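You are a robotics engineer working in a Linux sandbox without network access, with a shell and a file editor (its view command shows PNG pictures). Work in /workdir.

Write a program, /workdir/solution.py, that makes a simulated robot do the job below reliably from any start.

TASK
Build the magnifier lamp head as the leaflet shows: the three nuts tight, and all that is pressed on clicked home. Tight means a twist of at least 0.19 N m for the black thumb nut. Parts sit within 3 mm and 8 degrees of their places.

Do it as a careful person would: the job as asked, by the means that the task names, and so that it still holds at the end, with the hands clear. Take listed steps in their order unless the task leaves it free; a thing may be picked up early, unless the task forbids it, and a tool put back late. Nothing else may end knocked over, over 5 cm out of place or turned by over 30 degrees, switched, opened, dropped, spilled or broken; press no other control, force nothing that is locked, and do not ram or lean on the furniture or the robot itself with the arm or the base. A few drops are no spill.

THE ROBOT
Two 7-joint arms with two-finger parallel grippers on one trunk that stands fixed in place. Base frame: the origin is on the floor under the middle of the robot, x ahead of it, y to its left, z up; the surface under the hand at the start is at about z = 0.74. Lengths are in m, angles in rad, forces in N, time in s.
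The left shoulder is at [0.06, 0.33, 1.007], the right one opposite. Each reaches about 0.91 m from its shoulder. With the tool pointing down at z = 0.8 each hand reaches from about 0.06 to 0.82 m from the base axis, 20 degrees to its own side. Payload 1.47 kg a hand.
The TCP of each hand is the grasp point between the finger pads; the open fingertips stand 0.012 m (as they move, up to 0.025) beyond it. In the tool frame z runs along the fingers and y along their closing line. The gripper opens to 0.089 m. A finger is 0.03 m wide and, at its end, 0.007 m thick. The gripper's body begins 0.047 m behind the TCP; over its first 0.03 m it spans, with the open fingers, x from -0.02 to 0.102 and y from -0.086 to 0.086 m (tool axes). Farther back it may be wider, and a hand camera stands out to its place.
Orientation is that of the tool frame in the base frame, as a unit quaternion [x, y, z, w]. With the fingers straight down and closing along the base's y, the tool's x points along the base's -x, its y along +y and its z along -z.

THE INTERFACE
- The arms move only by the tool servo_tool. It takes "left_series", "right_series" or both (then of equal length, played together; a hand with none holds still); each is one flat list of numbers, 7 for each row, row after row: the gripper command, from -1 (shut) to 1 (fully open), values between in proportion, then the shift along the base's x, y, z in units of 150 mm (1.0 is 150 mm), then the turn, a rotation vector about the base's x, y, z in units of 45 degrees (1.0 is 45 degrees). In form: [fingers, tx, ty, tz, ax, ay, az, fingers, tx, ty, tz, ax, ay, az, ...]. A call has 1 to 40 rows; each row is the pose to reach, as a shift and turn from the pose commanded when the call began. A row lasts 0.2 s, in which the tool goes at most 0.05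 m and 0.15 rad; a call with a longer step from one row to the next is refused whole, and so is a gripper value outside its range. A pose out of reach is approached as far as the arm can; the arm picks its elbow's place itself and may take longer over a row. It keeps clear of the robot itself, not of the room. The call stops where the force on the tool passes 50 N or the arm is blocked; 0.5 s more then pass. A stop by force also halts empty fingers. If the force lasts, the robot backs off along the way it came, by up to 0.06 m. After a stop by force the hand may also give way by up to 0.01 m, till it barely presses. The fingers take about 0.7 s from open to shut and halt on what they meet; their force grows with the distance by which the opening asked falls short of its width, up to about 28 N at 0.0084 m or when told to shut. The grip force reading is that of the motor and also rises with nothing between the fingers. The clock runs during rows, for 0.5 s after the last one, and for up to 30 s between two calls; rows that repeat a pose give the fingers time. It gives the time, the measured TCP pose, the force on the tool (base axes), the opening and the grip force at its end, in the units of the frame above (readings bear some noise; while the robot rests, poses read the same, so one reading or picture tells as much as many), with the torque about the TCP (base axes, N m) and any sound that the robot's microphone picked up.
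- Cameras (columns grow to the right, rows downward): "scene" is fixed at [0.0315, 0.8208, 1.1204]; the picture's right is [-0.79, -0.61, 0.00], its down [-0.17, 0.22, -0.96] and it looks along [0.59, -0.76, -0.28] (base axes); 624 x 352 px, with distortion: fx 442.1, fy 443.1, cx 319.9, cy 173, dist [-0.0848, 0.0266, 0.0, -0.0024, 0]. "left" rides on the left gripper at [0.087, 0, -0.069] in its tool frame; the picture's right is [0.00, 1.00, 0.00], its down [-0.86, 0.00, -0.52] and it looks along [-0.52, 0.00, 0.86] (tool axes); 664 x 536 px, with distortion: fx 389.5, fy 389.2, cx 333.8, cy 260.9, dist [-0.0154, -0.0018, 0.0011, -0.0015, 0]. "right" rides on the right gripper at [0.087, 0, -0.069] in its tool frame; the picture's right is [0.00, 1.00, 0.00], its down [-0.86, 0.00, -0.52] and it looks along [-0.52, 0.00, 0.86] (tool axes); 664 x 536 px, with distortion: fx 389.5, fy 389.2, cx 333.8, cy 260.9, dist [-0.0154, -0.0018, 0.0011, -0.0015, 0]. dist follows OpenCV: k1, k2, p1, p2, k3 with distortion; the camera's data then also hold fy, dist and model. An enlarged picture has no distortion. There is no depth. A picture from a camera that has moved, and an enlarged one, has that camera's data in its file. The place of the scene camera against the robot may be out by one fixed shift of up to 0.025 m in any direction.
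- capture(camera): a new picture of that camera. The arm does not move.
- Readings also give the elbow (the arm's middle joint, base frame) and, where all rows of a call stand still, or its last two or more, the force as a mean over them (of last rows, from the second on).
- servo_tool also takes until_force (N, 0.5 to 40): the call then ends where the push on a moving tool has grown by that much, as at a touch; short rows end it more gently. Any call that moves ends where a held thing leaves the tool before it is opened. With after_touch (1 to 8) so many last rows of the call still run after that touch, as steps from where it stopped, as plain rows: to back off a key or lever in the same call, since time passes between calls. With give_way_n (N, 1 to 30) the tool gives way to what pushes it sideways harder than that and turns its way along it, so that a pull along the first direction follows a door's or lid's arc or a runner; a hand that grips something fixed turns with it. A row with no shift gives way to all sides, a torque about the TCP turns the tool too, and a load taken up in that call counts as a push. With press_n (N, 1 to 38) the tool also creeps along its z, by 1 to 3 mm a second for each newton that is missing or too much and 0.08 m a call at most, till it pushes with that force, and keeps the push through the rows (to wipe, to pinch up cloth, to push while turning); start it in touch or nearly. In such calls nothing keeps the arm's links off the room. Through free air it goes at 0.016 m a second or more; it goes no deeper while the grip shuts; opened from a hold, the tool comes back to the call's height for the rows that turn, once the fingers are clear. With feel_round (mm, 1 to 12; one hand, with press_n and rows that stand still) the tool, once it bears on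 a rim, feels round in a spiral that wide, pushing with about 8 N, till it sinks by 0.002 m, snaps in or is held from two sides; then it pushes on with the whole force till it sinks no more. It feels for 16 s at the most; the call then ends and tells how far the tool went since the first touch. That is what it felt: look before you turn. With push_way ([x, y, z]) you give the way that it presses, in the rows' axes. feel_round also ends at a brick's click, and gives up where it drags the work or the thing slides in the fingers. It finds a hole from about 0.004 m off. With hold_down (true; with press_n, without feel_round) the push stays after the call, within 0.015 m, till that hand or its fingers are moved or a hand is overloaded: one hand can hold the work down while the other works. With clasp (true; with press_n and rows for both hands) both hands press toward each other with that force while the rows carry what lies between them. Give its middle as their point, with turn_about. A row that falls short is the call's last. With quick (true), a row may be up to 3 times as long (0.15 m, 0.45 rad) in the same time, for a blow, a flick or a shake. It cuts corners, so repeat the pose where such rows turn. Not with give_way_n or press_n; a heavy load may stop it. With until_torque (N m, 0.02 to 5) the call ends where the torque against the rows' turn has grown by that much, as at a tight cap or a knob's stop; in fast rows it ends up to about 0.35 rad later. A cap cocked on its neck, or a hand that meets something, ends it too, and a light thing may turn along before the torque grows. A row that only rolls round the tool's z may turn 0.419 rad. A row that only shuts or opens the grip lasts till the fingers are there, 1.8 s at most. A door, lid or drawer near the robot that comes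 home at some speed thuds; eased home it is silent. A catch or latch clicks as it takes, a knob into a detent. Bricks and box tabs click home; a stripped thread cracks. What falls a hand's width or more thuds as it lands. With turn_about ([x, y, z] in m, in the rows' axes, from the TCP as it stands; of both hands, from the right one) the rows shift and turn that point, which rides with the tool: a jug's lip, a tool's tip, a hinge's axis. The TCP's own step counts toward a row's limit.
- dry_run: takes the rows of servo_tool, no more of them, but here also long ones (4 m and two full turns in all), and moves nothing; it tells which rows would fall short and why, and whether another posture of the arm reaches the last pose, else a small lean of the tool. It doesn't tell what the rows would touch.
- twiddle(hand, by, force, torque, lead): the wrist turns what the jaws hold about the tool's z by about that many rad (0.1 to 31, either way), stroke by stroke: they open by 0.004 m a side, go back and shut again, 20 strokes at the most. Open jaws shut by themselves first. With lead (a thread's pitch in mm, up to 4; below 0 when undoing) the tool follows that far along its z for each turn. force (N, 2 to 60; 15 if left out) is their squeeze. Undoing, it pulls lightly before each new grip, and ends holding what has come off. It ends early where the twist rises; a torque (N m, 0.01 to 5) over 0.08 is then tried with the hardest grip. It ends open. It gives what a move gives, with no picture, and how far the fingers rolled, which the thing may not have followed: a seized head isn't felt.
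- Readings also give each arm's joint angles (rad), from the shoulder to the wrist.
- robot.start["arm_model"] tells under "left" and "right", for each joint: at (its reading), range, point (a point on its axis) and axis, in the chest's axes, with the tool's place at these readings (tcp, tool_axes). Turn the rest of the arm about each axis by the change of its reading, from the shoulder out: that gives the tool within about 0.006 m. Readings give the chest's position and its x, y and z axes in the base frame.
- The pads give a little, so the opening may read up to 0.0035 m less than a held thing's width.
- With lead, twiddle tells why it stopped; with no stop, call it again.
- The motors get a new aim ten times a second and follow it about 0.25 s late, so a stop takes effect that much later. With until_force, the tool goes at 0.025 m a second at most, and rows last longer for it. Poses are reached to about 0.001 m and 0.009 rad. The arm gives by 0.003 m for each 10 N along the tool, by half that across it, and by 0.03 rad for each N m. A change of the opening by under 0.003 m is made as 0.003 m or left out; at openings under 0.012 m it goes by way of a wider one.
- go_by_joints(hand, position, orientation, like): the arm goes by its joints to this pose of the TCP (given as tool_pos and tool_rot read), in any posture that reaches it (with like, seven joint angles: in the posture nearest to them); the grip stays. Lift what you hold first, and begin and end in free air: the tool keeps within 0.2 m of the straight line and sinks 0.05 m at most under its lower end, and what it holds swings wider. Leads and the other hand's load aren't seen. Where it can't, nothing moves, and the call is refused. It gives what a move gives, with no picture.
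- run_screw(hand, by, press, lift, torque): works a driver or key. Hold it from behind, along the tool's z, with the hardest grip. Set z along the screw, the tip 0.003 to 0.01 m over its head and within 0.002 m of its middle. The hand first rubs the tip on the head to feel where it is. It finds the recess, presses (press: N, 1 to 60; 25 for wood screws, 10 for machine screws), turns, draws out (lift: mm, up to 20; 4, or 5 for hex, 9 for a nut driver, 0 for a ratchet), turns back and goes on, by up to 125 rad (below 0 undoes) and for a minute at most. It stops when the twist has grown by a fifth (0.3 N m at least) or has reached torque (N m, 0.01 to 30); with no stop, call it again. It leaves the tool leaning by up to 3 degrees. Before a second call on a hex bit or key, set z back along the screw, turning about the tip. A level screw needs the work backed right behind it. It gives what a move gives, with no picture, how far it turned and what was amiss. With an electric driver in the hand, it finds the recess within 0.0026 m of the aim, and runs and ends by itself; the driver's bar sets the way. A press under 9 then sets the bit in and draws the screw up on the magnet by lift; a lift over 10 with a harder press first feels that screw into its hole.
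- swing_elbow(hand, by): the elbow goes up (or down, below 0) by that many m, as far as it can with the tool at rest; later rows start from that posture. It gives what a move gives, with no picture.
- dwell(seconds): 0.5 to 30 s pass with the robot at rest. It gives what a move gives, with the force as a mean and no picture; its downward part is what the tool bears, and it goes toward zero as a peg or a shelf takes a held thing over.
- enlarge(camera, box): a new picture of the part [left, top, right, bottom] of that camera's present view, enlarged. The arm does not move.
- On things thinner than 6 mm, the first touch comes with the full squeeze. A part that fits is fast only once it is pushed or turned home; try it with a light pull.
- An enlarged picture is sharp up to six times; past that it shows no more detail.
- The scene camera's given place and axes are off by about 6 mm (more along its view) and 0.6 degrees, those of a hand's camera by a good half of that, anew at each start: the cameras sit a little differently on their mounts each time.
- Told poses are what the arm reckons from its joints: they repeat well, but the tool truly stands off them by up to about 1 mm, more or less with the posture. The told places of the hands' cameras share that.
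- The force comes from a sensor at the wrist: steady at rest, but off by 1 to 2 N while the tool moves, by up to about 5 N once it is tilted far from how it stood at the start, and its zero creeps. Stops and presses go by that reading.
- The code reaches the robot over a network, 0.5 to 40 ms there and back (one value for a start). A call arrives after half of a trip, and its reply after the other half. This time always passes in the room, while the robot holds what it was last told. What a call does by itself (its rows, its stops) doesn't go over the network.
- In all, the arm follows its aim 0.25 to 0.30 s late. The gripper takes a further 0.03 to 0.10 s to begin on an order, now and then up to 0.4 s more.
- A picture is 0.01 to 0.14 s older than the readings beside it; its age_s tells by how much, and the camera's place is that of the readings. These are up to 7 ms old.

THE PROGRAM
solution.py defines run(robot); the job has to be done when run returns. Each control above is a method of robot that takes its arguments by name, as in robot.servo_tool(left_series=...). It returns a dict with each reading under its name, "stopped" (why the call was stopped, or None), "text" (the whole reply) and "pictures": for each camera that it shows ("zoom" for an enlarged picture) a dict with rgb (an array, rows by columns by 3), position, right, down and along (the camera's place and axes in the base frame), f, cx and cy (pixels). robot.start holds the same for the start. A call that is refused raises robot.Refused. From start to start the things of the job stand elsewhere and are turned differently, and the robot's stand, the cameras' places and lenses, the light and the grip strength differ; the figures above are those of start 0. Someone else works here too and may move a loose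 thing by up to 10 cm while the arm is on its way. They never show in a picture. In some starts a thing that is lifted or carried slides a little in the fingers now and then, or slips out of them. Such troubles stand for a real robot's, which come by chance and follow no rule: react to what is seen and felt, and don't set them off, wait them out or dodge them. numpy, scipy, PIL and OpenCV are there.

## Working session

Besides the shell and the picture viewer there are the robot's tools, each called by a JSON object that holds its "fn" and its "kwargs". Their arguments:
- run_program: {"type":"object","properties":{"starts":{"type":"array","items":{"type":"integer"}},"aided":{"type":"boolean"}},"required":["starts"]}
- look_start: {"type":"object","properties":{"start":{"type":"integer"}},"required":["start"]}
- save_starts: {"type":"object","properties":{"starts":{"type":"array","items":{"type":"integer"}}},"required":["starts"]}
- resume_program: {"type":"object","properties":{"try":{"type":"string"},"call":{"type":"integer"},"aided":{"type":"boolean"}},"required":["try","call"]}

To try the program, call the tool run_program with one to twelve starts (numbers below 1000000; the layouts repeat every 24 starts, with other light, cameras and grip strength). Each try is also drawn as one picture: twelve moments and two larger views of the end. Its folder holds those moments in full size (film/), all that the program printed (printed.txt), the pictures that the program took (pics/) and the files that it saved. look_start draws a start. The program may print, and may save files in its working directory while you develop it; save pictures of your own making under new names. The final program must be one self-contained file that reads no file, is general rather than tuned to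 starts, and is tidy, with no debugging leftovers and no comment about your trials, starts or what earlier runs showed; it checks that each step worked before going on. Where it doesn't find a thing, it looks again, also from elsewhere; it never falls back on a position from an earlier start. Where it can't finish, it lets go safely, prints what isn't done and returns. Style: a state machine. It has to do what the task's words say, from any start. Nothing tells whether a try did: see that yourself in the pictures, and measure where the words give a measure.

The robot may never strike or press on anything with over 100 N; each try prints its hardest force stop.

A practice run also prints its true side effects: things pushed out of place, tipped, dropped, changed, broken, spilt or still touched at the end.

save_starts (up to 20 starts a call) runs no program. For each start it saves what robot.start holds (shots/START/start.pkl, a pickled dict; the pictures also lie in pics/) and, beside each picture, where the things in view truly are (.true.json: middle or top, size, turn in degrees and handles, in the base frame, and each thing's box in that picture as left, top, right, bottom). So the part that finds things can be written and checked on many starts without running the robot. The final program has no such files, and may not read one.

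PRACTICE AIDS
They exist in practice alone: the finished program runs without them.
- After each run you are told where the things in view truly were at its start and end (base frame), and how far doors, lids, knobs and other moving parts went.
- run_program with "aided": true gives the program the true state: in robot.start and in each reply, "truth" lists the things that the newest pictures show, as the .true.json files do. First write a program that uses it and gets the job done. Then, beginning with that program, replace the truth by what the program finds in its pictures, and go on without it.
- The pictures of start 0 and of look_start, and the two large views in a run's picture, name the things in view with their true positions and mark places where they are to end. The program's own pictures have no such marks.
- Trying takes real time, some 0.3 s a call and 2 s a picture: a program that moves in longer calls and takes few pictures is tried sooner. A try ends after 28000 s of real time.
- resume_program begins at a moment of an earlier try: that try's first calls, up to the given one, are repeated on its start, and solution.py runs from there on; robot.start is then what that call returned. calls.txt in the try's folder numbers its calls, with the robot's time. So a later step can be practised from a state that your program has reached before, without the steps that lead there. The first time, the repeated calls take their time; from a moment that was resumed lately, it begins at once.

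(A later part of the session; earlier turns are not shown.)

```bash
cd /workdir; cat src/d_arm.py; cat dev/hooks.py; cat dev/build.sh; cat dev/faults.py; cat /tmp/f2.py
```

```text
# ---------------------------------------------------------------------------------------------
# The arms
# ---------------------------------------------------------------------------------------------

WIDE_OPEN = 0.0888
TRAVEL_Z = 0.862
LOAD_Z = 0.82
WRIST_BEHIND = 0.2468
WRIST_ASIDE = 0.076
WRIST_RADIUS = 0.064
WRIST_REACH = 0.649
TWIST_LIMIT = 175 * DEG
CRAMPED = 110 * DEG
COMPLIANCE = np.array([[0.3, 0, 0.18], [0, 0.22, 0], [0.18, 0, 0.48]]) * MM  # outward, aside, up


class Trouble(Exception):
    """A move or a look did not come out as it had to."""


class Arm:
    """One arm with its gripper and its camera."""

    def __init__(self, robot, side, readings):
        self.robot, self.side, self.readings = robot, side, readings
        self.sign = 1 if side == "left" else -1
        self.height_error = 0.0
        chest = Pose(readings["chest position"], np.transpose(readings["chest axes"]))
        self.shoulder = chest @ readings["arm_model"][side]["point"][0]
        picture = readings["pictures"][side]
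        self.camera = Camera(self.pose.inverse() @ camera_pose(picture))
        self.frame = View(picture, self.camera, self.pose, self.gap)
        self.first_pose, self.first_joints = self.pose, self.reading("joint angles")
        self.partner = None
        self.opening = WIDE_OPEN
        self.idle_torque = 0.0
        self.stopped = None
        self.snapped = False
        self.at_rest = True

    def reading(self, name):
        return np.array(self.readings[f"{self.side}_{name}"], float)

    @property
    def pose(self):
        rotation = Rotation.from_quat(self.reading("tool_rot"))
        return Pose(self.reading("tool_pos") - UP * self.height_error, rotation.as_matrix())

    @property
    def gap(self):
        return float(self.reading("finger_gap"))

    @property
    def force(self):
        return self.reading("contact_force")

    @property
    def torque(self):
        """The torque on the tool about the upright through its TCP."""
        return self.reading("torque")[2]

    @property
    def twist(self):
        """The last joint's angle, counted anticlockwise from above."""
        return self.sign * float(self.reading("joint angles")[6])

    # What the arm can reach

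    def wrist(self, pose):
        return pose.p - WRIST_BEHIND * pose.R[:, 2] - self.shoulder

    def slack(self, pose):
        """How much farther the arm could stretch with the tool at this pose."""
        along, out = pose.R[:, 2], self.wrist(pose)
        across = np.linalg.norm(out - (out @ along) * along)
        return WRIST_REACH - np.hypot(across - WRIST_ASIDE, out @ along)

    def neutral_yaw(self, pose):
        """About the yaw at which the last joint stands in the middle of its range."""
        forearm = heading(azimuth(self.wrist(pose))) - 0.3 * UP
        return azimuth(turn(-lean_and_yaw(pose.R)[0]) @ forearm)

    def twist_at(self, pose):
        return wrap(lean_and_yaw(pose.R)[1] - self.neutral_yaw(pose))

    def wrist_joint(self, pose, twist):
        """Where the wrist's middle is, which lies to one side of the tool's axis."""
        return pose @ (-WRIST_ASIDE * heading(twist) - WRIST_BEHIND * UP)

    def comfort(self, pose):
        """At least 0 where the pose is in reach; 1 where it is far from all limits."""
        return min(1.0, (self.slack(pose) - 4 * MM) / 0.04,
                   (np.hypot(*self.wrist(pose)[:2]) - 0.1) / 0.1,
                   (TWIST_LIMIT - 15 * DEG - abs(self.twist_at(pose))) / (70 * DEG))

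    def can_reach(self, goals):
        """Asks the robot whether the hand can travel to these poses one after the other."""
        self.partner.park()
        corners = [self.pose, self.overhead(self.pose)]
        for goal in goals:
            corners += [self.overhead(goal), goal, self.overhead(goal)]
        path = self.path(corners[:-1], stride=0.3, swing=0.8)[:40]
        try:
            reply = self.robot.dry_run(**self.series(path, self.pose))
        except self.robot.Refused:
            return False
        return "fall short" not in reply["text"]

    # Paths

    def drawn_in(self, pose, slack):
        """The pose, moved toward the shoulder until the arm has this much slack."""
        return pose.shifted(heading(azimuth(self.wrist(pose))) * min(self.slack(pose) - slack, 0))

    def overhead(self, pose):
        """The nearest pose in reach at the height for travelling."""
        if pose.p[2] >= TRAVEL_Z:
            return pose
        raised = pose.at_height(TRAVEL_Z + 0.04 * (pose.R[2, 2] > -0.6))
        return self.drawn_in(raised, min(self.slack(pose), 8 * MM))

    def path(self, corners, stride=0.045, swing=0.14):
        """Poses from corner to corner, turning the way that keeps the last joint in its range."""
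        poses, twist = [], self.twist
        for a, b in zip(corners, corners[1:]):
            (lean_a, yaw_a), (lean_b, yaw_b) = lean_and_yaw(a.R), lean_and_yaw(b.R)
            swivel = wrap(self.neutral_yaw(b) - self.neutral_yaw(a))
            roll = wrap(twist + yaw_b - yaw_a - swivel) - twist + swivel
            twist += roll - swivel
            count = max(np.linalg.norm(b.p - a.p) / stride,
                        np.hypot(1.2 * np.linalg.norm(lean_b - lean_a), roll) / swing, 1)
            poses += [Pose(a.p + t * (b.p - a.p),
                           turn(lean_a + t * (lean_b - lean_a)) @ attitude(yaw_a + t * roll))
                      for t in np.linspace(0, 1, int(np.ceil(count)) + 1)[1:]]
        return poses

    def rows(self, steps):
        fingers = float(np.clip(2 * self.opening / WIDE_OPEN - 1, -1, 1))
        return {f"{self.side}_series": [float(value) for shift, rotation in steps for value in
                                        (fingers, *(shift / 0.15), *(rotation / (np.pi / 4)))]}

    def still(self, rows):
        return self.rows([(np.zeros(3), np.zeros(3))] * rows)

    def series(self, path, start):
        """The rows of a path, whose turns go on smoothly past half a turn."""
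        steps, last = [], np.zeros(3)
        for pose in path:
            short = turn_vector(pose.R @ start.R.T)
            long = short * (1 - 2 * np.pi / max(np.linalg.norm(short), 1e-9))
            last = min(short, long, key=lambda vector: np.linalg.norm(vector - last))
            steps.append((pose.p - start.p, last))
        return self.rows(steps)

    # Moves

    def servo(self, series, **options):
        reply = self.robot.servo_tool(**series, **options)
        self.readings.update(reply)
        self.stopped, self.at_rest = reply["stopped"], False
        self.listen(reply)

    def listen(self, reply):
        heard = reply["text"].partition("heard")[2].partition("\n")[0]
        self.snapped = self.snapped or "snap" in heard or "click" in heard

    def rest(self):
        """Waits until the arm stands still, so that readings and pictures agree."""
        if not self.at_rest:
            reply = self.robot.dwell(seconds=0.5)
            self.readings.update(reply)
            self.listen(reply)
            self.at_rest = True

    def follow(self, path, **options):
        """Runs a path in calls of at most 40 rows and less than half a turn each."""
        start = self.pose
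        while path:
            turns = [np.linalg.norm(turn_vector(pose.R @ start.R.T)) for pose in path[:40]]
            count = next((i for i, angle in enumerate(turns) if angle > 2.9), len(turns))
            self.servo(self.series(path[:count], start), **options)
            if self.stopped:
                return
            start, path = path[count - 1], path[count:]

    def move(self, goal, stride=0.045, **options):
        self.follow(self.path([self.pose, goal], stride), **options)

    def shift(self, by, stride=0.045, **options):
        self.move(self.pose.shifted(by), stride, **options)

    def miss(self, goal):
        return (np.linalg.norm(goal.p - self.pose.p),
                np.linalg.norm(turn_vector(goal.R @ self.pose.R.T)))

    def is_at(self, goal):
        distance, angle = self.miss(goal)
        return not self.stopped and distance < 0.02 and angle < 0.1

    def expect(self, goal):
        if not self.is_at(goal):
            raise Trouble(f"the {self.side} hand did not get where it was sent")

    def rise(self):
        """Goes up to the height for travelling, straight up at first."""
        here = self.pose
        if here.p[2] < TRAVEL_Z - 4 * MM:
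            clear = here.at_height(min(here.p[2] + 0.025, TRAVEL_Z))
            self.follow(self.path([here, clear], 0.013) + self.path([clear, self.overhead(here)]))
            self.expect(self.overhead(here))

    def straighten(self):
        """Rises, and brings a tool that leans far upright without rolling it."""
        self.rise()
        if self.pose.R[2, 2] > -0.8:
            upright = Pose(self.pose.p, attitude(lean_and_yaw(self.pose.R)[1]))
            self.move(self.drawn_in(upright, 0.03))
        if np.abs(self.reading("joint angles")[[0, 2, 4]]).max() > CRAMPED:
            self.unwind()

    def unwind(self):
        """Gets the arm out of a cramped posture, back into the one in which it began."""
        self.move(Pose(self.first_pose.p, self.pose.R))
        self.readings.update(self.robot.go_by_joints(
            hand=self.side, position=self.first_pose.p.tolist(), like=self.first_joints.tolist(),
            orientation=Rotation.from_matrix(self.first_pose.R).as_quat().tolist()))

    def travel(self, goal):
        """Up, across at a safe height, and down to the goal."""
        self.rise()
        above = self.overhead(goal)
        self.move(above)
        if not self.is_at(above):
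            self.unwind()
            self.move(above)
        self.expect(above)
        if goal.R[2, 2] < -0.8 and abs(wrap(self.twist - self.twist_at(self.pose))) > 14 * DEG:
            self.readings.update(self.robot.swing_elbow(hand=self.side, by=0.15))
        if goal.p[2] < TRAVEL_Z:
            self.move(goal)
            self.expect(goal)

    def settle(self, goal, within=0.3 * MM):
        """Corrects the tool's place until it is this near to the goal, as seen from above."""
        for attempt in range(7):
            self.rest()
            off = apart(self.pose.p, goal.p) - within - attempt * 0.04 * MM
            distance, angle = self.miss(goal)
            if off < 0 and distance < within + 0.7 * MM and angle < 0.6 * DEG:
                return
            self.move(goal)
        if distance > 3 * MM or angle > 2 * DEG:
            raise Trouble(f"the {self.side} hand does not settle")

    def approach(self, goal, stride=4 * MM):
        """Goes to a pose close to things, and stops at once if it touches any."""
        for _ in range(3):
            self.move(goal, stride, until_force=5)
            if not self.stopped:
                break
        if self.miss(goal)[0] > (1.5 if self.stopped else 6) * MM:
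            raise Trouble(f"the {self.side} hand is held up on its way")

    def touch_down(self, depth, force):
        """Sinks by this much at the most, until the tool meets this force; tells if it did."""
        self.shift(-UP * depth, 1.5 * MM, until_force=force)
        self.rest()
        return self.stopped is not None

    @property
    def outward(self):
        return heading(azimuth(self.wrist(self.pose)))

    def push(self, forces):
        """Presses down with one force after the other until something snaps, and then eases off.

        An arm that presses also bends outward, so it aims inward and gives way sideways.
        """
        for force in forces:
            if not self.snapped:
                self.servo(self.still(4), press_n=force, give_way_n=3,
                           push_way=(-UP - 0.27 * self.outward).tolist())
        self.unload()

    def unload(self):
        """Gives way to the force on the tool until little of it is left."""
        axes = level(yaw=azimuth(self.outward)).R
        for _ in range(3):
            if np.linalg.norm(self.force) > 3.5:
                self.shift(0.8 * axes @ COMPLIANCE @ axes.T @ self.force)

    def grip(self, opening):
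        self.opening = opening
        self.servo(self.still(1))

    def roll(self, angle, pace=0.41, **options):
        """Turns the tool about its own axis; above 0 is anticlockwise as seen from above."""
        parts = np.linspace(0, 1, int(np.ceil(abs(angle) / pace)) + 1)[1:]
        self.servo(self.rows([(0 * UP, -self.pose.R[:, 2] * angle * t) for t in parts]), **options)

    def feel_height(self, point):
        """Corrects the told height by touching a point whose height is known."""
        goal = self.vantage(point, self.twist, tip_length(0.0))
        self.opening = 0.0
        self.travel(self.overhead(goal))
        self.approach(goal.shifted(UP * 7 * MM), 0.01)
        if not self.touch_down(14 * MM, 3):
            raise Trouble(f"the {self.side} hand does not feel the mat")
        self.height_error += self.pose.p[2] - goal.p[2] + 16 * MM * abs(goal.R[2, 0])
        self.rise()
        self.opening = WIDE_OPEN

    def park(self):
        home = self.shoulder + (0.25, 0.12 * self.sign, 0.0)
        if np.linalg.norm(self.pose.p - home) > 0.02:
            twist = np.clip(self.twist, -100 * DEG, 100 * DEG)
            self.travel(Pose(home, attitude(azimuth(home - self.shoulder) + twist)))

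    # Looks

    def look(self, centre=None, radius=None):
        """A picture of the whole view, or an enlarged one of a ball about this centre."""
        self.rest()
        frame = self.frame
        height, width = frame.rgb.shape[:2]
        box = np.array([0.0, 0.0, width, height])
        if centre is not None:
            point = (self.pose @ self.camera.mount @ self.camera.correction).inverse() @ centre
            half = np.minimum(frame.f * radius / point[2] * np.array([width / height, 1]),
                              box[2:] / 2)
            middle = np.clip(point[:2] / point[2] * frame.f + frame.c, half, box[2:] - half)
            box = np.concatenate([middle - half, middle + half])
        reply = self.robot.enlarge(camera=self.side, box=[int(round(edge)) for edge in box])
        return View(reply["pictures"]["zoom"], self.camera, self.pose, self.gap)

    def vantage(self, point, twist, distance):
        """A pose in reach whose tool axis runs through the point, leaning as little as it can."""
        outward = azimuth(point - self.shoulder)
        for lean in np.arange(0, 50, 4) * DEG:
            R = turn(np.cross(heading(outward), UP) * lean) @ attitude(outward + twist)
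            pose = Pose(point - distance * R[:, 2], R)
            if self.slack(pose.at_height(max(pose.p[2], TRAVEL_Z))) > 12 * MM:
                break
        return pose

    def look_round(self, point, radius, distance=0.085, twists=(-115, 0, 115)):
        """Enlarged pictures of a point from several sides."""
        twists = np.multiply(twists, DEG)[::1 if self.twist < 0 else -1]
        self.rise()
        self.opening = WIDE_OPEN
        self.travel(self.vantage(point, twists[0], distance))
        views = [self.look(point, radius)]
        for step in np.diff(twists):
            self.roll(step)
            views.append(self.look(point, radius))
        return views


# ===== development hooks =====
import pickle, time as _time, traceback
MAXSET = 5
STARTS = {(0.468, 0.257, 0.997): 3, (0.412, 0.211, 1.097): 8, (0.453, 0.246, 1.016): 5, (0.456, 0.081, 1.023): 17, (0.363, 0.144, 1.086): 9, (0.443, 0.137, 1.003): 2, (0.462, 0.238, 1.066): 11, (0.415, 0.206, 1.088): 25, (0.381, 0.091, 1.097): 13, (0.451, 0.106, 1.005): 6, (0.442, 0.137, 1.019): 14, (0.381, 0.091, 1.078): 19, (0.465, 0.287, 1.018): 24, (0.423, 0.188, 1.004): 7, (0.424, 0.186, 1.007): 0, (0.411, 0.211, 1.048): 10, (0.365, 0.142, 1.082): 18, (0.367, 0.136, 1.09): 15, (0.447, 0.122, 1.043): 12, (0.461, 0.031, 1.013): 16, (0.42, 0.194, 1.043): 4, (0.439, 0.148, 1.015): 1}
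np.set_printoptions(precision=1, suppress=True, linewidth=200)
_LOG = open('log.txt', 'w'); _VIEWS = []; _J = {}
def L(*a):
    j = _J.get('job'); t = j.arms[0].readings['time_s'] if j else 0
    print(f'{t:7.1f}', *a, file=_LOG, flush=True)
def ps(p): return f"{p.p*1e3} tilt {p.tilt/DEG:.1f} az {azimuth(p.R[:,2])/DEG:.0f} yaw {p.yaw/DEG:.1f}"
def truth_of(name, near):
    if not _J['aided']: return ''
    ts = [t for t in _J['truth'] if name.split()[-1] in t['name'] and name.split()[0] in t['name']]
    t = min(ts, key=lambda t: np.linalg.norm(np.subtract(t['centre'], near)), default=None)
    return f"TRUE {np.array(t['centre'])*1e3} T{t['tilt']} y{t['yaw']}" if t else 'TRUE none'
class Rb:
    def __init__(s, r): s.r = r; s.n = 0
    def __getattr__(s, n):
        f = getattr(s.r, n)
        if n in ('Refused', 'start'): return f
        def g(**k):
            s.n += 1
            try: r = f(**k)
            except s.r.Refused as e: L('   REFUSED', n, str(e)[:200]); raise
            if r.get('truth') and n == 'enlarge': _J['truth'] = r['truth']
            if n == 'go_by_joints': L('   JOINTS', k['hand'], r['stopped'])
            if n == 'swing_elbow': L('   swing', k['hand'], r[k['hand'] + '_elbow'], round(r[k['hand'] + '_joint angles'][6] / DEG), r['stopped'])
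            if n == 'dry_run':
                if 'fall short' in r['text']: L('   dry', r['text'][:110].replace('\n', '|').replace(' hand would fall short:',''))
                return r
            ex = ' | '.join(l for l in r['text'].split('\n') if not l.startswith(('left_', 'right_', 'chest', 'time_s', 'left joints', 'right joints', 'stops so far')))
            opts = {a: b for a, b in k.items() if not a.endswith('series') and a not in ('push_way', 'give_way_n', 'turn_about')}
            if n == 'servo_tool' and (ex or 'press_n' in opts or VERBOSE):
                for h in ('left', 'right'):
                    if h + '_series' in k: L(f'   #{s.n}', h[0], opts, np.array(r[h + '_tool_pos']) * 1e3, 'F', r[h + '_contact_force'], 'Tz', r[h + '_torque'][2], 'gap', r[h + '_finger_gap'], ex.replace("the force on the tool changed by as much as was asked; the commanded pos","TOUCH")[:(60 if "TOUCH" in ex or "changed by" in ex else 150)])
            return r
        return g
def _wrap(cls, name, after):
    f = getattr(cls, name)
    def g(self, *a, **k):
        t = _time.process_time(); r = f(self, *a, **k); after(self, r, _time.process_time() - t, *a, **k); return r
    setattr(cls, name, g)
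_View = View.__init__
def _vinit(self, picture, camera, tool, gap):
    _View(self, picture, camera, tool, gap); self.n = len(_VIEWS)
    _VIEWS.append(dict(pic={**picture, 'rgb': cv2.imencode('.jpg', picture['rgb'], [1, 97])[1]}, mount=(camera.mount.p, camera.mount.R), corr=(camera.correction.p, camera.correction.R), balance=camera.balance, gap=gap, tool=(tool.p, tool.R), state=_J.get('state'), truth=_J.get('truth'), side=_J['job'].arm.side if 'job' in _J else None))
View.__init__ = _vinit
_fit = fit
def fit(views, shape, pose, *a, **k):
    r = _fit(views, shape, pose, *a, **k)
    import sys
    who = sys._getframe(1).f_code.co_name
    if who in ('refit', 'pick', 'recognise'):
        d = (r.pose @ shape.middle - pose @ shape.middle) * 1e3; w = turn_vector(r.pose.R @ pose.R.T) / DEG
        if who == 'see_hold': d, w = d @ views[0].tool.R, w @ views[0].tool.R
        L('  fit', who, [v.n for v in views], f'{r.matched}/{r.visible}', 'moved', d, w, 'at', r.pose @ shape.middle * 1e3 if shape not in (HOUSING, HOODED_HOUSING) else r.pose.p * 1e3)
        _VIEWS[views[0].n].setdefault('fits', []).append((who, [v.n for v in views], next((k.name for k in KINDS if k.shape is shape), 'housing'), r.pose.p, r.pose.R))
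    return r
_wrap(Bench, 'recognise', lambda s, r, t, views, th, *a: L('  recognise', th.kind.name, [v.n for v in views], r and (r @ th.kind.shape.middle * 1e3, round(r.tilt / DEG, 1), round(r.yaw / DEG, 1)), 'was', th.middle * 1e3, truth_of(th.kind.name, th.middle), f'{t:.1f}s'))
_wrap(Bench, 'take_stock', lambda s, r, t, views, *a: L('  stock', [v.n for v in views], ' '.join(f"{th.kind.name[:6]}({th.middle[0]*1e3:.0f},{th.middle[1]*1e3:.0f})" for th in s.things), 'housing', ps(s.housing), 'mat', s.mat[1].p * 1e3, s.mat[0].solids[0].high * 1e3, round(s.mat[1].yaw / DEG, 2), f'{t:.1f}s'))
def _plan(s, p, t, *a):
    L('  plan', p and f"{p.arm.side} merit {p.merit:.2f} w {p.width*1e3:.0f} pick {p.pick.p*1e3} pitch {pitch_of(p.pick.R)/DEG:.0f} twist {p.arm.twist_at(p.pick)/DEG:.0f} spin {p.spin and round(p.spin/DEG)} rest {p.finishers and round(p.release_pitch/DEG)}", f'{t:.1f}s')
_wrap(Planner, 'to_seat', _plan); _wrap(Planner, 'to_rest', _plan)
_roll = Arm.roll
def _r(s, angle, *a, **k):
    y, F0, T0 = s.pose.yaw, s.force, s.reading('torque')[2]
    _roll(s, angle, *a, **k)
    if 'until_torque' in k: L('  stroke', round(wrap(y - s.pose.yaw) / DEG, 1), s.pose.p * 1e3, F0, T0, s.force, s.reading('torque')[2], s.gap, 'STOP' if s.stopped else '')
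Arm.roll = _r
_wrap(Arm, 'push', lambda s, r, t, f: L('  pushed', f, s.pose.p * 1e3, s.force, s.snapped, 'height %.1f' % _J['job'].height() if _J['job'].carrying else ''))
_wrap(Arm, 'touch_down', lambda s, r, t, d, f: L('  touch', f, s.pose.p * 1e3, s.force, 'height %.1f' % _J['job'].height() if _J['job'].carrying and _J['state'] == 'INSERT' else ''))
_tick = Job.tick_off
def _t(s):
    k, m = s.seat.kind, s.bench.housing @ s.seat.pose() @ s.seat.kind.shape.middle
    if _J['aided'] and k.fixing in (Fixing.PRESSED, Fixing.PRESSED_BY_BOTH): s.arm.rise(); s.arm.look(); L('  DONE', k.name, m * 1e3, truth_of(k.name, m))
    r = _tick(s)
    if STEPS: s.bench.things = _J.pop('keep', s.bench.things)
    return r
def _t2(s):
    _J['keep'] = [t for t in s.bench.things if t is not s.thing and any(q.kind is t.kind and q not in s.bench.seated and q is not s.seat for q in LEAFLET)]
    return _t(s)
Job.tick_off = _t2
def run(robot):
    rb = Rb(robot); job = Job(rb); _J.update(job=job, aided='truth' in robot.start, truth=[])
    start = STARTS[min(STARTS, key=lambda k: np.linalg.norm(np.subtract(k, robot.start['left_tool_pos'])))]
    _J['start'] = start
    steps = STEPS.get(start) if isinstance(STEPS, dict) else STEPS
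    if steps:
        job.open_seats = [LEAFLET[i] for i in steps]
        if 3 not in steps: job.twists_due = []
        _ts = Bench.take_stock
        Bench.take_stock = lambda s, views, kinds: _ts(s, views, [k for k in KINDS if any(seat.kind is k and seat not in s.seated for seat in LEAFLET)])
    for st in State:
        if st is State.DONE: continue
        def mk(st, f):
            def g():
                _J['state'] = st.name; a = job.arm
                L(st.name, job.open_seats[0].kind.name if job.open_seats else '', f'#{rb.n}', a.side[0], f'tw {a.twist/DEG:.0f}/{a.twist_at(a.pose)/DEG:.0f} elbow {a.reading("elbow")[2]:.2f}', a.reading('joint angles')[[0, 2, 4]])
                if (a.readings['time_s'] > LIMIT or job.setbacks > MAXSET) and st not in (State.FINISH, State.GIVE_UP): return State.FINISH
                try: return f()
                except Trouble as e: L('TROUBLE', e); raise
            return g
        setattr(job, st.name.lower(), mk(st, getattr(job, st.name.lower())))
    try: job.run(); print('open', len(job.open_seats), 'slack', len(job.twists_due))
    except Exception: L(traceback.format_exc()); print(traceback.format_exc()[-600:])
    finally:
        pickle.dump(_VIEWS, open('views.pkl', 'wb')); print('time', job.arms[0].readings['time_s'], 'calls', rb.n, 'views', len(_VIEWS))
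def nuts_true(job):
    if not _J['aided']: return ''
    out = []
    for at in STUDS:
        p = job.bench.housing @ (np.array([*at, 40]) * MM)
        t = [q for q in _J['truth'] if 'nut' in q['name'] and apart(q['centre'], p) < 0.01]
        out.append(f"{t[0]['yaw']:.0f}/{t[0]['centre'][2]*1e3:.0f}" if t else '-')
    return ' '.join(out)
_wr = Job.wrench_nut
def _w(s, seat, flip):
    tw = []; roll = s.arm.roll
    def r(a, **k):
        roll(a, **k); tw.append(round(100 * (s.arm.reading("torque")[2] - s.arm.idle_torque - np.cross(k['turn_about'], s.arm.force)[2])))
    s.arm.roll = r; before = nuts_true(s)
    try: res = _wr(s, seat, flip)
    finally: del s.arm.roll
    if _J['aided']: s.arm.look()
    L('  wrench', LEAFLET.index(seat) - 3, tw, round(res, 2), 'nuts', before, '->', nuts_true(s)); return res
Job.wrench_nut = _w
_fh = fit_held
def fit_held(view, kind, expected):
    t = _time.process_time(); r = _fh(view, kind, expected); m = kind.shape.middle
    L('  fit see_hold', [view.n], f'{r.matched}/{r.visible}', 'moved', (r.pose @ m - expected @ m) * 1e3 @ view.tool.R, turn_vector(r.pose.R @ expected.R.T) / DEG @ view.tool.R, f'{_time.process_time() - t:.1f}s', truth_of(kind.name, expected @ m), 'seen', r.pose @ m * 1e3)
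    _VIEWS[view.n].setdefault('fits', []).append(('see_hold', [view.n], kind.name, r.pose.p, r.pose.R)); _VIEWS[view.n]['expected'] = (kind.name, expected.p, expected.R)
    return r
_wrap(Arm, 'feel_height', lambda s, r, t, p: L('  height error', s.side, round(s.height_error * 1e3, 1)))
#!/bin/bash
# usage: build.sh [final] | build.sh "STEPS" LIMIT VERBOSE [extra patch file]
cd /workdir
if [ "$1" = final ]; then cat src/[a-z]_*.py > solution.py; else
(cat src/[a-z]_*.py; echo; echo "STEPS=${1:-None}; LIMIT=${2:-4000}; VERBOSE=${3:-0}"; cat dev/hooks.py $4) > solution.py; fi
python3 -c "import ast;ast.parse(open('solution.py').read())" && (python3 -m pyflakes solution.py 2>/dev/null | head); wc -l solution.py
# FAULTS: start -> {step index: [(dx, dy) in the housing's frame, ...]}
_align = Job.align
def _fa(s):
    todo = FAULTS.get(_J['start'], {}).get(LEAFLET.index(s.seat), [])
    if todo:
        dx, dy = todo.pop(0); arm = s.arm
        goal = s.goal(s.seat.mouth).shifted(s.bench.housing.R @ (np.array([dx - s.seat.at[0], dy - s.seat.at[1], 0]) * MM))
        arm.travel(arm.overhead(goal)); arm.rest()
        L('  FAULT drop', s.seat.kind.name, dx, dy); arm.grip(s.plan.width + 0.012); arm.rest(); arm.grip(0.0)
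    return _align(s)
Job.align = _fa
_tg = Job.tighten
Job.tighten = lambda s: _tg(s) if LEAFLET[5] in s.bench.seated else (s.twists_due.clear(), State.CHOOSE)[1]
FAULTS = {7: {6: [(70, 30)], 9: [(-60, 20)]}, 8: {12: [(150, 0)], 13: [(80, 0)]}, 10: {15: [(153, 0), (60, -60)]}}
# FAULTS: start -> {step index: [(dx, dy) in the housing's frame, ...]}
_align = Job.align
def _fa(s):
    todo = FAULTS.get(_J['start'], {}).get(LEAFLET.index(s.seat), [])
    if todo:
        dx, dy = todo.pop(0); arm = s.arm
        goal = s.goal(s.seat.mouth).shifted(s.bench.housing.R @ (np.array([dx - s.seat.at[0], dy - s.seat.at[1], 0]) * MM))
        arm.travel(arm.overhead(goal)); arm.rest()
        L('  FAULT drop', s.seat.kind.name, dx, dy); arm.grip(s.plan.width + 0.012); arm.rest(); arm.grip(0.0)
    return _align(s)
Job.align = _fa
_tg = Job.tighten
Job.tighten = lambda s: _tg(s) if LEAFLET[5] in s.bench.seated else (s.twists_due.clear(), State.CHOOSE)[1]
```

```bash
cd /workdir; ls runs | tail -30; cat dev/lg.sh; cat dev/show.py; cat dev/moves.py
```

```text
034_start3
034_start4
034_start6
034_start7
034_start8
035_start12
035_start16
035_start17
035_start7
036_start12
037_start1
037_start10
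037_start12
037_start2
037_start3
037_start4
037_start6
037_start7
037_start8
038_start0
038_start10
038_start12
038_start13
038_start14
038_start15
038_start5
038_start7
038_start8
038_start9
039_start0
#!/bin/bash
# lg.sh run from to
awk -v a=${2:-0} -v b=${3:-99999} '$1>=a && $1<=b' /workdir/runs/$1/log.txt | grep -v "CHOOSE\|DRAW_NEAR\|DECIDE\|RECOVER\|CALIBRATE\|TICK_OFF\|fit pick\|fit recognise\|stopped in row.*TOUCH" | sed 's/np.float64//g; s/array//g; s/  */ /g; s/elbow/e/' | cut -c1-${4:-190}
# show.py run scale cols n1 n2 ... : views with their fits drawn (suffix r = raw)
exec(open('/workdir/dev/data.py').read())
V=views(sys.argv[1]); sc=float(sys.argv[2]); ims=[]
for a in sys.argv[4:]:
    n=int(a.rstrip('r')); v=V[n]; im=cv2.resize(v.rgb[...,::-1],None,fx=sc,fy=sc,interpolation=cv2.INTER_AREA)
    if not a.endswith('r'):
        last={}
        for m in range(max(0,n-3),n+1):
            for who,ns,name,p,R in V[m].d.get('fits',[]):
                if n in ns: last[name]=Pose(p,R)
        for name,p in last.items(): draw(v,SH[name],p,sc=sc,im=im)
    im=np.ascontiguousarray(im[::-1,::-1]); cv2.putText(im,f"{n} {v.d['state']}",(3,14),0,0.5,(0,255,255),1); ims.append(im)
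cv2.imwrite('/tmp/a.png',grid(ims,int(sys.argv[3])))
# moves.py run... : true moves of things between consecutive pictures
import pickle,sys,glob,numpy as np
for run in sys.argv[1:]:
    V=pickle.load(open(f'/workdir/runs/{run}/views.pkl','rb')); last={}
    for n,v in enumerate(V):
        for t in v['truth'] or []:
            c=np.array(t['centre']); name=t['name']; olds=last.setdefault(name,[])
            k=min(range(len(olds)),key=lambda i:np.linalg.norm(olds[i][0]-c),default=None)
            many=('nut' in name or 'bulb' in name)
            if k is None or (many and len(olds)<3 and np.linalg.norm(olds[k][0]-c)>0.003 and n<30): olds.append((c,n)); continue
            d=np.linalg.norm(olds[k][0]-c)
            if d>0.0035:
                if many:
                    seen=[np.array(q['centre']) for q in v['truth'] if q['name']==name]
                    free=[i for i in range(len(olds)) if min(np.linalg.norm(olds[i][0]-s) for s in seen)>0.002]
                    k=min(free or [k],key=lambda i:(-olds[i][1],np.linalg.norm(olds[i][0]-c))); d=np.linalg.norm(olds[k][0]-c)
                if v['gap']>0.06 and olds[k][0][2]<0.8 and c[2]<0.8 and d<0.13 and not (olds[k][0][2]-c[2]>0.004 and d<0.015):
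                    print(run,f'{olds[k][1]}->{n}',v['state'],name,(olds[k][0]*1e3).round(),(c*1e3).round(),'T',t['tilt'],f'{d*1e3:.0f}mm')
            olds[k]=(c,n)
```

```bash
cd /workdir; ls runs | wc -l; ls runs | tr '\n' ' '; echo; python3 dev/moves.py $(ls runs | grep -E '^03[0-8]') 2>&1 | cut -c1-170 | head -70
```

```text
90
002_start0 003_start0 004_start0 006_start0 007_start0 008_start0 009_start0 010_start0 011_start0 012_start0 013_start2 014_start10 014_start11 014_start14 014_start16 014_start17 014_start4 014_start6 015_start0 016_start0 017_start2 018_start0 019_start0 019_start2 019_start4 020_start0 020_start2 020_start4 021_start0 022_start0 023_start0 023_start2 023_start4 024_start2 025_start2 026_start2 027_start0 027_start2 027_start4 028_start0 028_start2 028_start4 028_start6 029_start0 029_start1 029_start11 029_start2 029_start3 029_start4 029_start5 029_start9 030_start4 031_start4 032_start4 033_start11 033_start2 034_start1 034_start10 034_start12 034_start2 034_start3 034_start4 034_start6 034_start7 034_start8 035_start12 035_start16 035_start17 035_start7 036_start12 037_start1 037_start10 037_start12 037_start2 037_start3 037_start4 037_start6 037_start7 037_start8 038_start0 038_start10 038_start12 038_start13 038_start14 038_start15 038_start5 038_start7 038_start8 038_start9 039_start0 
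Traceback (most recent call last):
  File "/workdir/dev/moves.py", line 4, in <module>
    V=pickle.load(open(f'/workdir/runs/{run}/views.pkl','rb')); last={}
                  ~~~~^^^^^^^^^^^^^^^^^^^^^^^^^^^^^^^^^^^^^^^
FileNotFoundError: [Errno 2] No such file or directory: '/workdir/runs/030_start4/views.pkl'
```

```bash
cd /workdir; python3 dev/moves.py $(ls runs/*/views.pkl | cut -d/ -f2 | grep -E '^0(2[3-9]|3[0-8])') 2>&1 | cut -c1-150 | head -90
```

```text
Traceback (most recent call last):
  File "/workdir/dev/moves.py", line 6, in <module>
    for t in v['truth'] or []:
             ~^^^^^^^^^
KeyError: 'truth'
```

```bash
cd /workdir; ls runs/038_start9; cat runs/038_start9/printed.txt | head -20; grep -n "RUN_DOWN" runs/038_start9/log.txt | head
```

```text
calls.txt
film
film.png
log.txt
pics
printed.txt
solution.py
views.pkl
INSPECT: the thumb nut is not where it was
open 13 slack 12
time 1181.4 calls 911 views 156
95:  398.0 RUN_DOWN thumb nut #314 r tw -26/-26 elbow 1.11 [ 0.5  0.  -0. ]
160:  764.8 RUN_DOWN thumb nut #579 r tw -9/-4 elbow 1.18 [ 0.5  0.2 -0.2]
178:  859.3 RUN_DOWN thumb nut #646 l tw 106/115 elbow 1.23 [ 0.8 -0.4  0.3]
187:  890.8 RUN_DOWN thumb nut #672 l tw 106/114 elbow 1.23 [ 0.8 -0.4  0.2]
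197:  928.0 RUN_DOWN thumb nut #701 l tw 107/115 elbow 1.23 [ 0.8 -0.4  0.2]
207:  963.8 RUN_DOWN thumb nut #728 l tw 107/115 elbow 1.23 [ 0.8 -0.4  0.2]
216:  991.2 RUN_DOWN thumb nut #750 l tw -107/-115 elbow 1.23 [ 0.2  0.4 -0.2]
225: 1017.1 RUN_DOWN thumb nut #772 l tw -107/-115 elbow 1.23 [ 0.2  0.4 -0.2]
234: 1043.3 RUN_DOWN thumb nut #794 l tw -107/-115 elbow 1.23 [ 0.2  0.4 -0.2]
243: 1069.0 RUN_DOWN thumb nut #816 l tw -107/-115 elbow 1.23 [ 0.2  0.4 -0.2]
```

```bash
cd /workdir; sed -i "s/v\['truth'\] or/v.get('truth') or/" dev/moves.py; python3 dev/moves.py $(ls runs/*/views.pkl | cut -d/ -f2 | grep -E '^0(2[3-9]|3[0-8])') 2>&1 | cut -c1-150 | head -90
```

```text
034_start1 49->50 SURVEY cushion ring [667. 105. 783.] [616.  66. 773.] T 24 65mm
034_start1 65->66 INSPECT cushion ring [607.  57. 783.] [606.  58. 762.] T 0 21mm
034_start10 37->38 SURVEY dimmer knob [769. -21. 758.] [778.  11. 760.] T 90 33mm
034_start12 65->66 SURVEY cushion ring [ 655. -340.  754.] [ 628. -325.  756.] T 2 31mm
034_start2 32->33 INSPECT cushion ring [608.  58. 783.] [605.  57. 762.] T 0 21mm
034_start3 29->30 INSPECT cushion ring [ 785. -181.  754.] [ 713. -145.  754.] T 0 80mm
034_start3 39->40 INSPECT cushion ring [605. 157. 782.] [605. 157. 762.] T 0 20mm
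034_start3 46->47 SURVEY magnifier lens [ 621. -173.  757.] [ 590. -175.  757.] T 0 31mm
034_start3 94->95 SURVEY clamp ring [638. 196. 781.] [600. 262. 781.] T 20 76mm
034_start3 94->95 SURVEY yellow bulb unit [648. 307. 759.] [622. 339. 759.] T 90 41mm
034_start4 29->30 SURVEY neck hood [769. 187. 768.] [775. 204. 768.] T 163 18mm
034_start7 32->33 INSPECT yellow bulb unit [459.  80. 749.] [511. -21. 759.] T 90 114mm
034_start7 71->72 INSPECT purple bulb unit [465. 305. 749.] [511. 272. 759.] T 90 57mm
034_start7 75->76 INSPECT purple bulb unit [511. 272. 759.] [496. 278. 759.] T 90 16mm
034_start7 109->110 INSPECT purple bulb unit [496. 278. 759.] [510. 273. 759.] T 90 15mm
034_start8 29->30 INSPECT red plug-in fuse [ 641. -235.  755.] [ 627. -236.  755.] T 90 14mm
034_start8 33->34 INSPECT red plug-in fuse [ 627. -236.  755.] [ 625. -235.  759.] T 0 5mm
037_start1 45->46 SURVEY cushion ring [672. 106. 783.] [626.  64. 778.] T 35 62mm
037_start1 61->62 INSPECT cushion ring [606.  57. 783.] [606.  58. 762.] T 0 21mm
037_start10 67->68 INSPECT dimmer knob [825. 208. 750.] [827. 227. 751.] T 89 19mm
037_start12 32->33 INSPECT cushion ring [506. -44. 782.] [506. -43. 762.] T 0 20mm
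037_start12 59->60 INSPECT black thumb nut [ 632. -459.  747.] [ 643. -420.  757.] T 0 42mm
037_start12 106->107 INSPECT black thumb nut [ 370. -193.  752.] [ 410. -187.  762.] T 90 42mm
037_start2 32->33 INSPECT cushion ring [607.  57. 783.] [606.  57. 762.] T 0 21mm
037_start3 32->33 INSPECT cushion ring [606. 157. 782.] [605. 157. 762.] T 0 20mm
037_start3 39->40 SURVEY magnifier lens [ 621. -173.  757.] [ 610. -176.  757.] T 0 11mm
037_start3 81->82 SURVEY clamp ring [636. 167. 798.] [614. 270. 778.] T 23 107mm
037_start4 29->30 SURVEY neck hood [769. 187. 768.] [735. 199. 767.] T 154 36mm
037_start4 45->46 SURVEY neck hood [735. 199. 767.] [637. 160. 781.] T 171 106mm
037_start7 32->33 INSPECT yellow bulb unit [459.  80. 749.] [508. -20. 759.] T 0 112mm
037_start8 29->30 INSPECT red plug-in fuse [ 641. -235.  755.] [ 626. -234.  759.] T 0 16mm
038_start0 32->33 INSPECT cushion ring [606.  57. 783.] [606.  57. 762.] T 0 21mm
038_start0 61->62 INSPECT magnifier lens [606.  57. 774.] [644. 110. 781.] T 8 66mm
038_start10 37->38 SURVEY dimmer knob [769. -21. 758.] [828.  69. 748.] T 0 108mm
038_start10 52->53 INSPECT dimmer knob [828.  69. 748.] [830.  82. 748.] T 0 13mm
038_start10 55->56 INSPECT dimmer knob [830.  82. 748.] [828. 106. 748.] T 0 24mm
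038_start10 79->80 INSPECT dimmer knob [630.  -9. 768.] [ 555. -110.  760.] T 90 126mm
038_start10 83->84 INSPECT dimmer knob [ 555. -110.  760.] [ 552. -194.  758.] T 0 84mm
038_start12 32->33 INSPECT cushion ring [506. -43. 784.] [505. -43. 762.] T 0 22mm
038_start12 59->60 INSPECT black thumb nut [ 632. -459.  747.] [ 643. -415.  757.] T 0 46mm
038_start12 96->97 INSPECT black thumb nut [ 370. -193.  752.] [ 409. -186.  757.] T 0 40mm
038_start12 165->166 INSPECT yellow bulb unit [431. 366. 749.] [475. 333. 759.] T 0 56mm
038_start12 201->202 INSPECT red plug-in fuse [ 449. -384.  755.] [ 452. -371.  759.] T 0 14mm
038_start12 216->217 INSPECT lamp driver [ 371. -263.  756.] [ 419. -260.  760.] T 0 48mm
038_start13 32->33 INSPECT cushion ring [606. -43. 783.] [605. -43. 762.] T 0 21mm
038_start13 231->232 INSPECT red plug-in fuse [ 519. -277.  755.] [ 531. -271.  759.] T 0 14mm
038_start13 243->244 INSPECT lamp driver [ 466. -322.  755.] [ 520. -325.  760.] T 0 54mm
038_start14 32->33 INSPECT cushion ring [606.  57. 782.] [606.  57. 762.] T 0 20mm
038_start14 90->91 INSPECT black thumb nut [ 478. -175.  751.] [ 511. -172.  757.] T 0 34mm
038_start14 157->158 INSPECT yellow bulb unit [530. 477. 749.] [552. 433. 759.] T 0 50mm
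038_start14 188->189 INSPECT purple bulb unit [469. 208. 749.] [509. 201. 759.] T 0 42mm
038_start14 216->217 INSPECT red plug-in fuse [ 711. -227.  755.] [ 672. -234.  759.] T 0 40mm
038_start15 32->33 INSPECT cushion ring [505. -43. 782.] [506. -43. 762.] T 0 20mm
038_start5 48->49 INSPECT cushion ring [605. 159. 783.] [605. 157. 762.] T 0 21mm
038_start5 214->215 INSPECT red plug-in fuse [535. -71. 755.] [533. -72. 759.] T 0 5mm
038_start5 250->253 SURVEY diffuser ring [696. 419. 759.] [674. 400. 759.] T 0 29mm
038_start7 32->33 INSPECT yellow bulb unit [459.  80. 749.] [509. -20. 759.] T 0 112mm
038_start7 54->55 INSPECT yellow bulb unit [687.  86. 770.] [655.  74. 767.] T 90 34mm
038_start7 120->121 INSPECT purple bulb unit [465. 305. 749.] [507. 273. 759.] T 0 54mm
038_start7 139->140 INSPECT purple bulb unit [561. 145. 767.] [556. 149. 767.] T 90 6mm
038_start8 29->30 INSPECT red plug-in fuse [ 641. -235.  755.] [ 625. -234.  759.] T 0 17mm
038_start8 48->49 INSPECT red plug-in fuse [832. -18. 745.] [830. -28. 745.] T 90 10mm
038_start8 48->49 INSPECT dimmer knob [769. -21. 758.] [795.  -4. 758.] T 0 31mm
038_start8 51->52 INSPECT red plug-in fuse [830. -28. 745.] [828. -38. 745.] T 90 10mm
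038_start8 54->55 INSPECT red plug-in fuse [828. -38. 745.] [828. -44. 745.] T 90 6mm
038_start8 60->61 INSPECT red plug-in fuse [828. -47. 745.] [829. -51. 745.] T 90 4mm
038_start8 63->64 INSPECT red plug-in fuse [829. -51. 745.] [827. -55. 745.] T 90 4mm
038_start9 35->36 INSPECT cushion ring [622.  -8. 783.] [622.  -9. 762.] T 0 21mm
```

```bash
cd /workdir; dev/lg.sh 038_start9 330 640 170
```

```text
 330.7 ALIGN clamp ring #255 r tw 47/50 e 1.09 [ 0.2 0.2 -0.2]
 333.9 fit refit [56] 401/424 moved [-0. -0.1 -0.1] [0.1 0.1 0. ] at [622.3 -8.9 750.2]
 337.4 fit see_hold [57] 132/138 moved [-0.4 -0.1 -0. ] [ 1.1 -3.2 -0.1] 0.0s TRUE [617. -17. 811.] T4 y152.0 seen [622.1 -8.2 810.7]
 337.4 fit refit [58] 341/353 moved [0.1 0.3 0.2] [ 0.1 0. -0. ] at [622.4 -8.6 750.3]
 337.4 INSERT clamp ring #263 r tw 81/92 e 1.21 [ 0.2 0.4 -0.3]
 344.4 touch 3 [588.5 -31.1 811.7] [0. 0.4 0.1] height 31.9
 345.4 INSPECT clamp ring #268 r tw 83/94 e 1.21 [ 0.1 0.5 -0.3]
 354.0 fit refit [59, 60, 61] 1163/1280 moved [-0. -0.2 -0.4] [ 0.1 0. -0. ] at [622.4 -8.7 750. ]
 354.0 recognise clamp ring [59, 60, 61] (([622.8, -8.3, 788.5]), 0.1, (1.3)) was [622.7 -8.8 788.5] TRUE [618. -17. 788.] T0 y151.0 0.4s
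 354.0 INSPECT thumb nut #278 r tw -110/-114 e 1.19 [ 0.7 -0.2 0.2]
 364.8 recognise thumb nut [62, 63, 64] (([ 551.2, -155.3, 757.2]), 1.3, (-1.9)) was [ 548.5 -155.6 755. ] TRUE [ 551. -155. 757.] T0 y20.0 0.8s
 364.8 plan right merit 4.30 w 24 pick [ 551.2 -155.3 782.1] pitch 0 twist -21 spin 0.0 rest None 0.9s
 364.8 PICK thumb nut #289 r tw 109/115 e 1.27 [ 0.1 0.3 -0.1]
 384.1 ALIGN thumb nut #301 r tw -22/-22 e 1.27 [ 0.4 -0. 0. ]
 387.6 fit refit [66] 348/368 moved [0.1 0.2 0.1] [ 0.1 -0. 0. ] at [622.5 -8.5 750.1]
 391.9 fit see_hold [67] 95/96 moved [-0.4 0. -0. ] [ 0.1 0.9 -0. ] 0.0s TRUE [682. -7. 811.] T1 y23.0 seen [682.1 -7.3 811.5]
 391.9 fit refit [68] 313/334 moved [ 0.1 -0.2 0.2] [ 0.1 -0. -0. ] at [622.7 -8.7 750.3]
 391.9 INSERT thumb nut #309 r tw -26/-26 e 1.12 [ 0.5 0. -0. ]
 397.0 touch 3 [682.8 -7. 822.5] [ 0.7 0.7 -2.5] height 40.5
 398.0 RUN_DOWN thumb nut #314 r tw -26/-26 e 1.11 [ 0.5 0. -0. ]
 401.1 fit refit [69] 363/383 moved [-0.3 0.2 -0.3] [ 0.1 -0. 0. ] at [622.4 -8.5 750. ]
 403.9 fit refit [70] 329/343 moved [ 0.2 -0.1 0.2] [ 0.1 -0. -0. ] at [622.5 -8.6 750.2]
 417.0 stroke 64.2 [691.3 -12.7 816.6] [ 0.2 0.4 -0.4] 0.02 [ 1.7 -1.4 -0.5] 0.0 0.0248 
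 424.5 stroke 64.1 [691.2 -12.8 816.1] [ 0.3 0.2 -0.1] 0.01 [ 0.5 1. -0.5] 0.01 0.024 
 432.4 stroke 63.8 [691.6 -12.6 816.7] [ 0.7 -0.5 -0.5] 0.0 [ 0.6 -2. -0.5] 0.04 0.0243 
 440.2 stroke 63.8 [691.3 -12.5 816.1] [ 0.4 -0.3 -0.4] -0.02 [ 0.3 -2.1 -0.3] 0.02 0.0248 
 447.5 stroke 64.1 [691.8 -12.8 817. ] [ 0.5 -0.5 -0.5] 0.02 [ 3.1 -0.4 -0.5] 0.01 0.0248 
 455.0 stroke 63.8 [691. -12.6 816.4] [ 0. 0. -0.5] 0.0 [-0.4 0.7 -0.6] 0.03 0.0243 
 462.9 stroke 64.1 [691.6 -12.8 815.9] [ 0.3 0.2 -0.4] -0.01 [ 1.9 -1.5 -0.4] -0.01 0.024 
 472.3 stroke 63.8 [691.5 -12.6 815.7] [-0.1 0.5 -0.4] 0.01 [-2.4 0.8 0.3] 0.03 0.0248 
 480.0 stroke 64.3 [691.4 -12.8 816.2] [ 0.4 0.4 -0.5] 0.0 [ 2.2 -1.2 -0.9] 0.0 0.0248 
 487.5 stroke 63.6 [691.8 -12.6 815.9] [-1.4 -0.6 0.2] -0.01 [-1.1 -1.6 -0.3] 0.03 0.0248 
 489.5 fit refit [71] 298/326 moved [-0.1 -0.1 -0.2] [ 0.1 -0. 0.1] at [622.5 -8.7 750. ]
 496.0 stroke 64.2 [691.4 -12.5 815.8] [-0.8 1.1 -0.5] 0.0 [-1.3 0.2 -0.1] 0.03 0.024 
 503.5 stroke 64.2 [691.1 -12.2 816.6] [ 0.5 -0.6 -0.2] 0.02 [ 0.3 0.9 -0.4] 0.0 0.0243 
 511.0 stroke 64.2 [691. -12.3 816.3] [ 0.3 0.4 -0.2] 0.01 [ 0.1 -0.2 -0.5] 0.01 0.0248 
 518.5 stroke 64.0 [691.5 -12.7 815.8] [-0.1 0.6 -0.3] 0.02 [ 1.9 -0.1 -0.3] -0.02 0.0248 
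 527.6 stroke 64.2 [691.4 -12.6 815.9] [ 0.3 0. -0.3] -0.01 [ 3.2 1.1 -0.3] 0.0 0.0243 
 535.0 stroke 63.8 [691.4 -12.6 817.1] [ 0.3 -0.2 -0.3] 0.04 [ 1.1 -1.1 -0.3] 0.01 0.024 
 542.4 stroke 64.1 [691.7 -12.8 816. ] [-0.1 0.6 -0.3] 0.01 [ 3. 0.4 -0.3] 0.01 0.0248 
 549.9 stroke 64.3 [691.4 -12.2 816.6] [ 0. 0.1 -0.6] 0.01 [ 0.1 0.9 -0.3] -0.01 0.0248 
 557.3 stroke 64.2 [691. -12.5 816.2] [ 0.1 0.1 -0.2] 0.0 [-0.1 -0.8 -0.3] 0.02 0.0248 
 565.4 stroke 64.2 [691.4 -12.2 815.8] [ 0.1 -0.8 -0.1] -0.01 [-0.1 -1.8 0.1] 0.04 0.024 
 567.4 fit refit [72] 295/321 moved [ 0.1 -0.2 0.2] [ 0.1 -0. -0. ] at [622.6 -8.9 750.2]
 575.7 stroke 64.5 [690.5 -11.8 816.6] [ 0.1 -0.2 -0.1] 0.02 [-0.7 2.6 -0.5] 0.01 0.0243 
 583.1 stroke 64.1 [691.1 -12.4 816.1] [ 0.5 0.3 -0.4] 0.0 [ 0.8 -0.2 -0.3] 0.0 0.0248 
 590.5 stroke 64.2 [691.5 -12.5 816.9] [-0.1 0.3 -0.4] 0.01 [ 1.6 -0.3 -0.7] -0.01 0.0248 
 598.5 stroke 64.3 [691.2 -12.6 816.4] [ 0.4 -0.7 -0.2] -0.01 [ 1.1 -1.8 -0.6] 0.01 0.0243 
 606.3 stroke 64.3 [690.8 -11.8 816.6] [-0.4 0.9 -0.2] 0.02 [-0.1 2.5 -0.1] -0.01 0.024 
 614.1 stroke 64.0 [691.1 -11.9 816.5] [-0.1 0.8 -0.6] 0.0 [ 0.2 1.4 -0.3] 0.02 0.0248 
 621.4 stroke 64.0 [691.4 -12.3 815.9] [-0.4 0.9 -0.4] 0.01 [ 0.8 2.5 -0.2] -0.04 0.0248 
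 628.7 stroke 64.6 [690.8 -12.1 816.2] [-0.3 0.5 -0.1] 0.0 [-1.6 -0.1 -0.2] 0.04 0.0248 
 636.1 stroke 64.1 [691.4 -12.5 816.5] [-0.1 1.3 -0.8] 0.01 [ 0.7 1.6 -0.3] -0.03 0.024 
```

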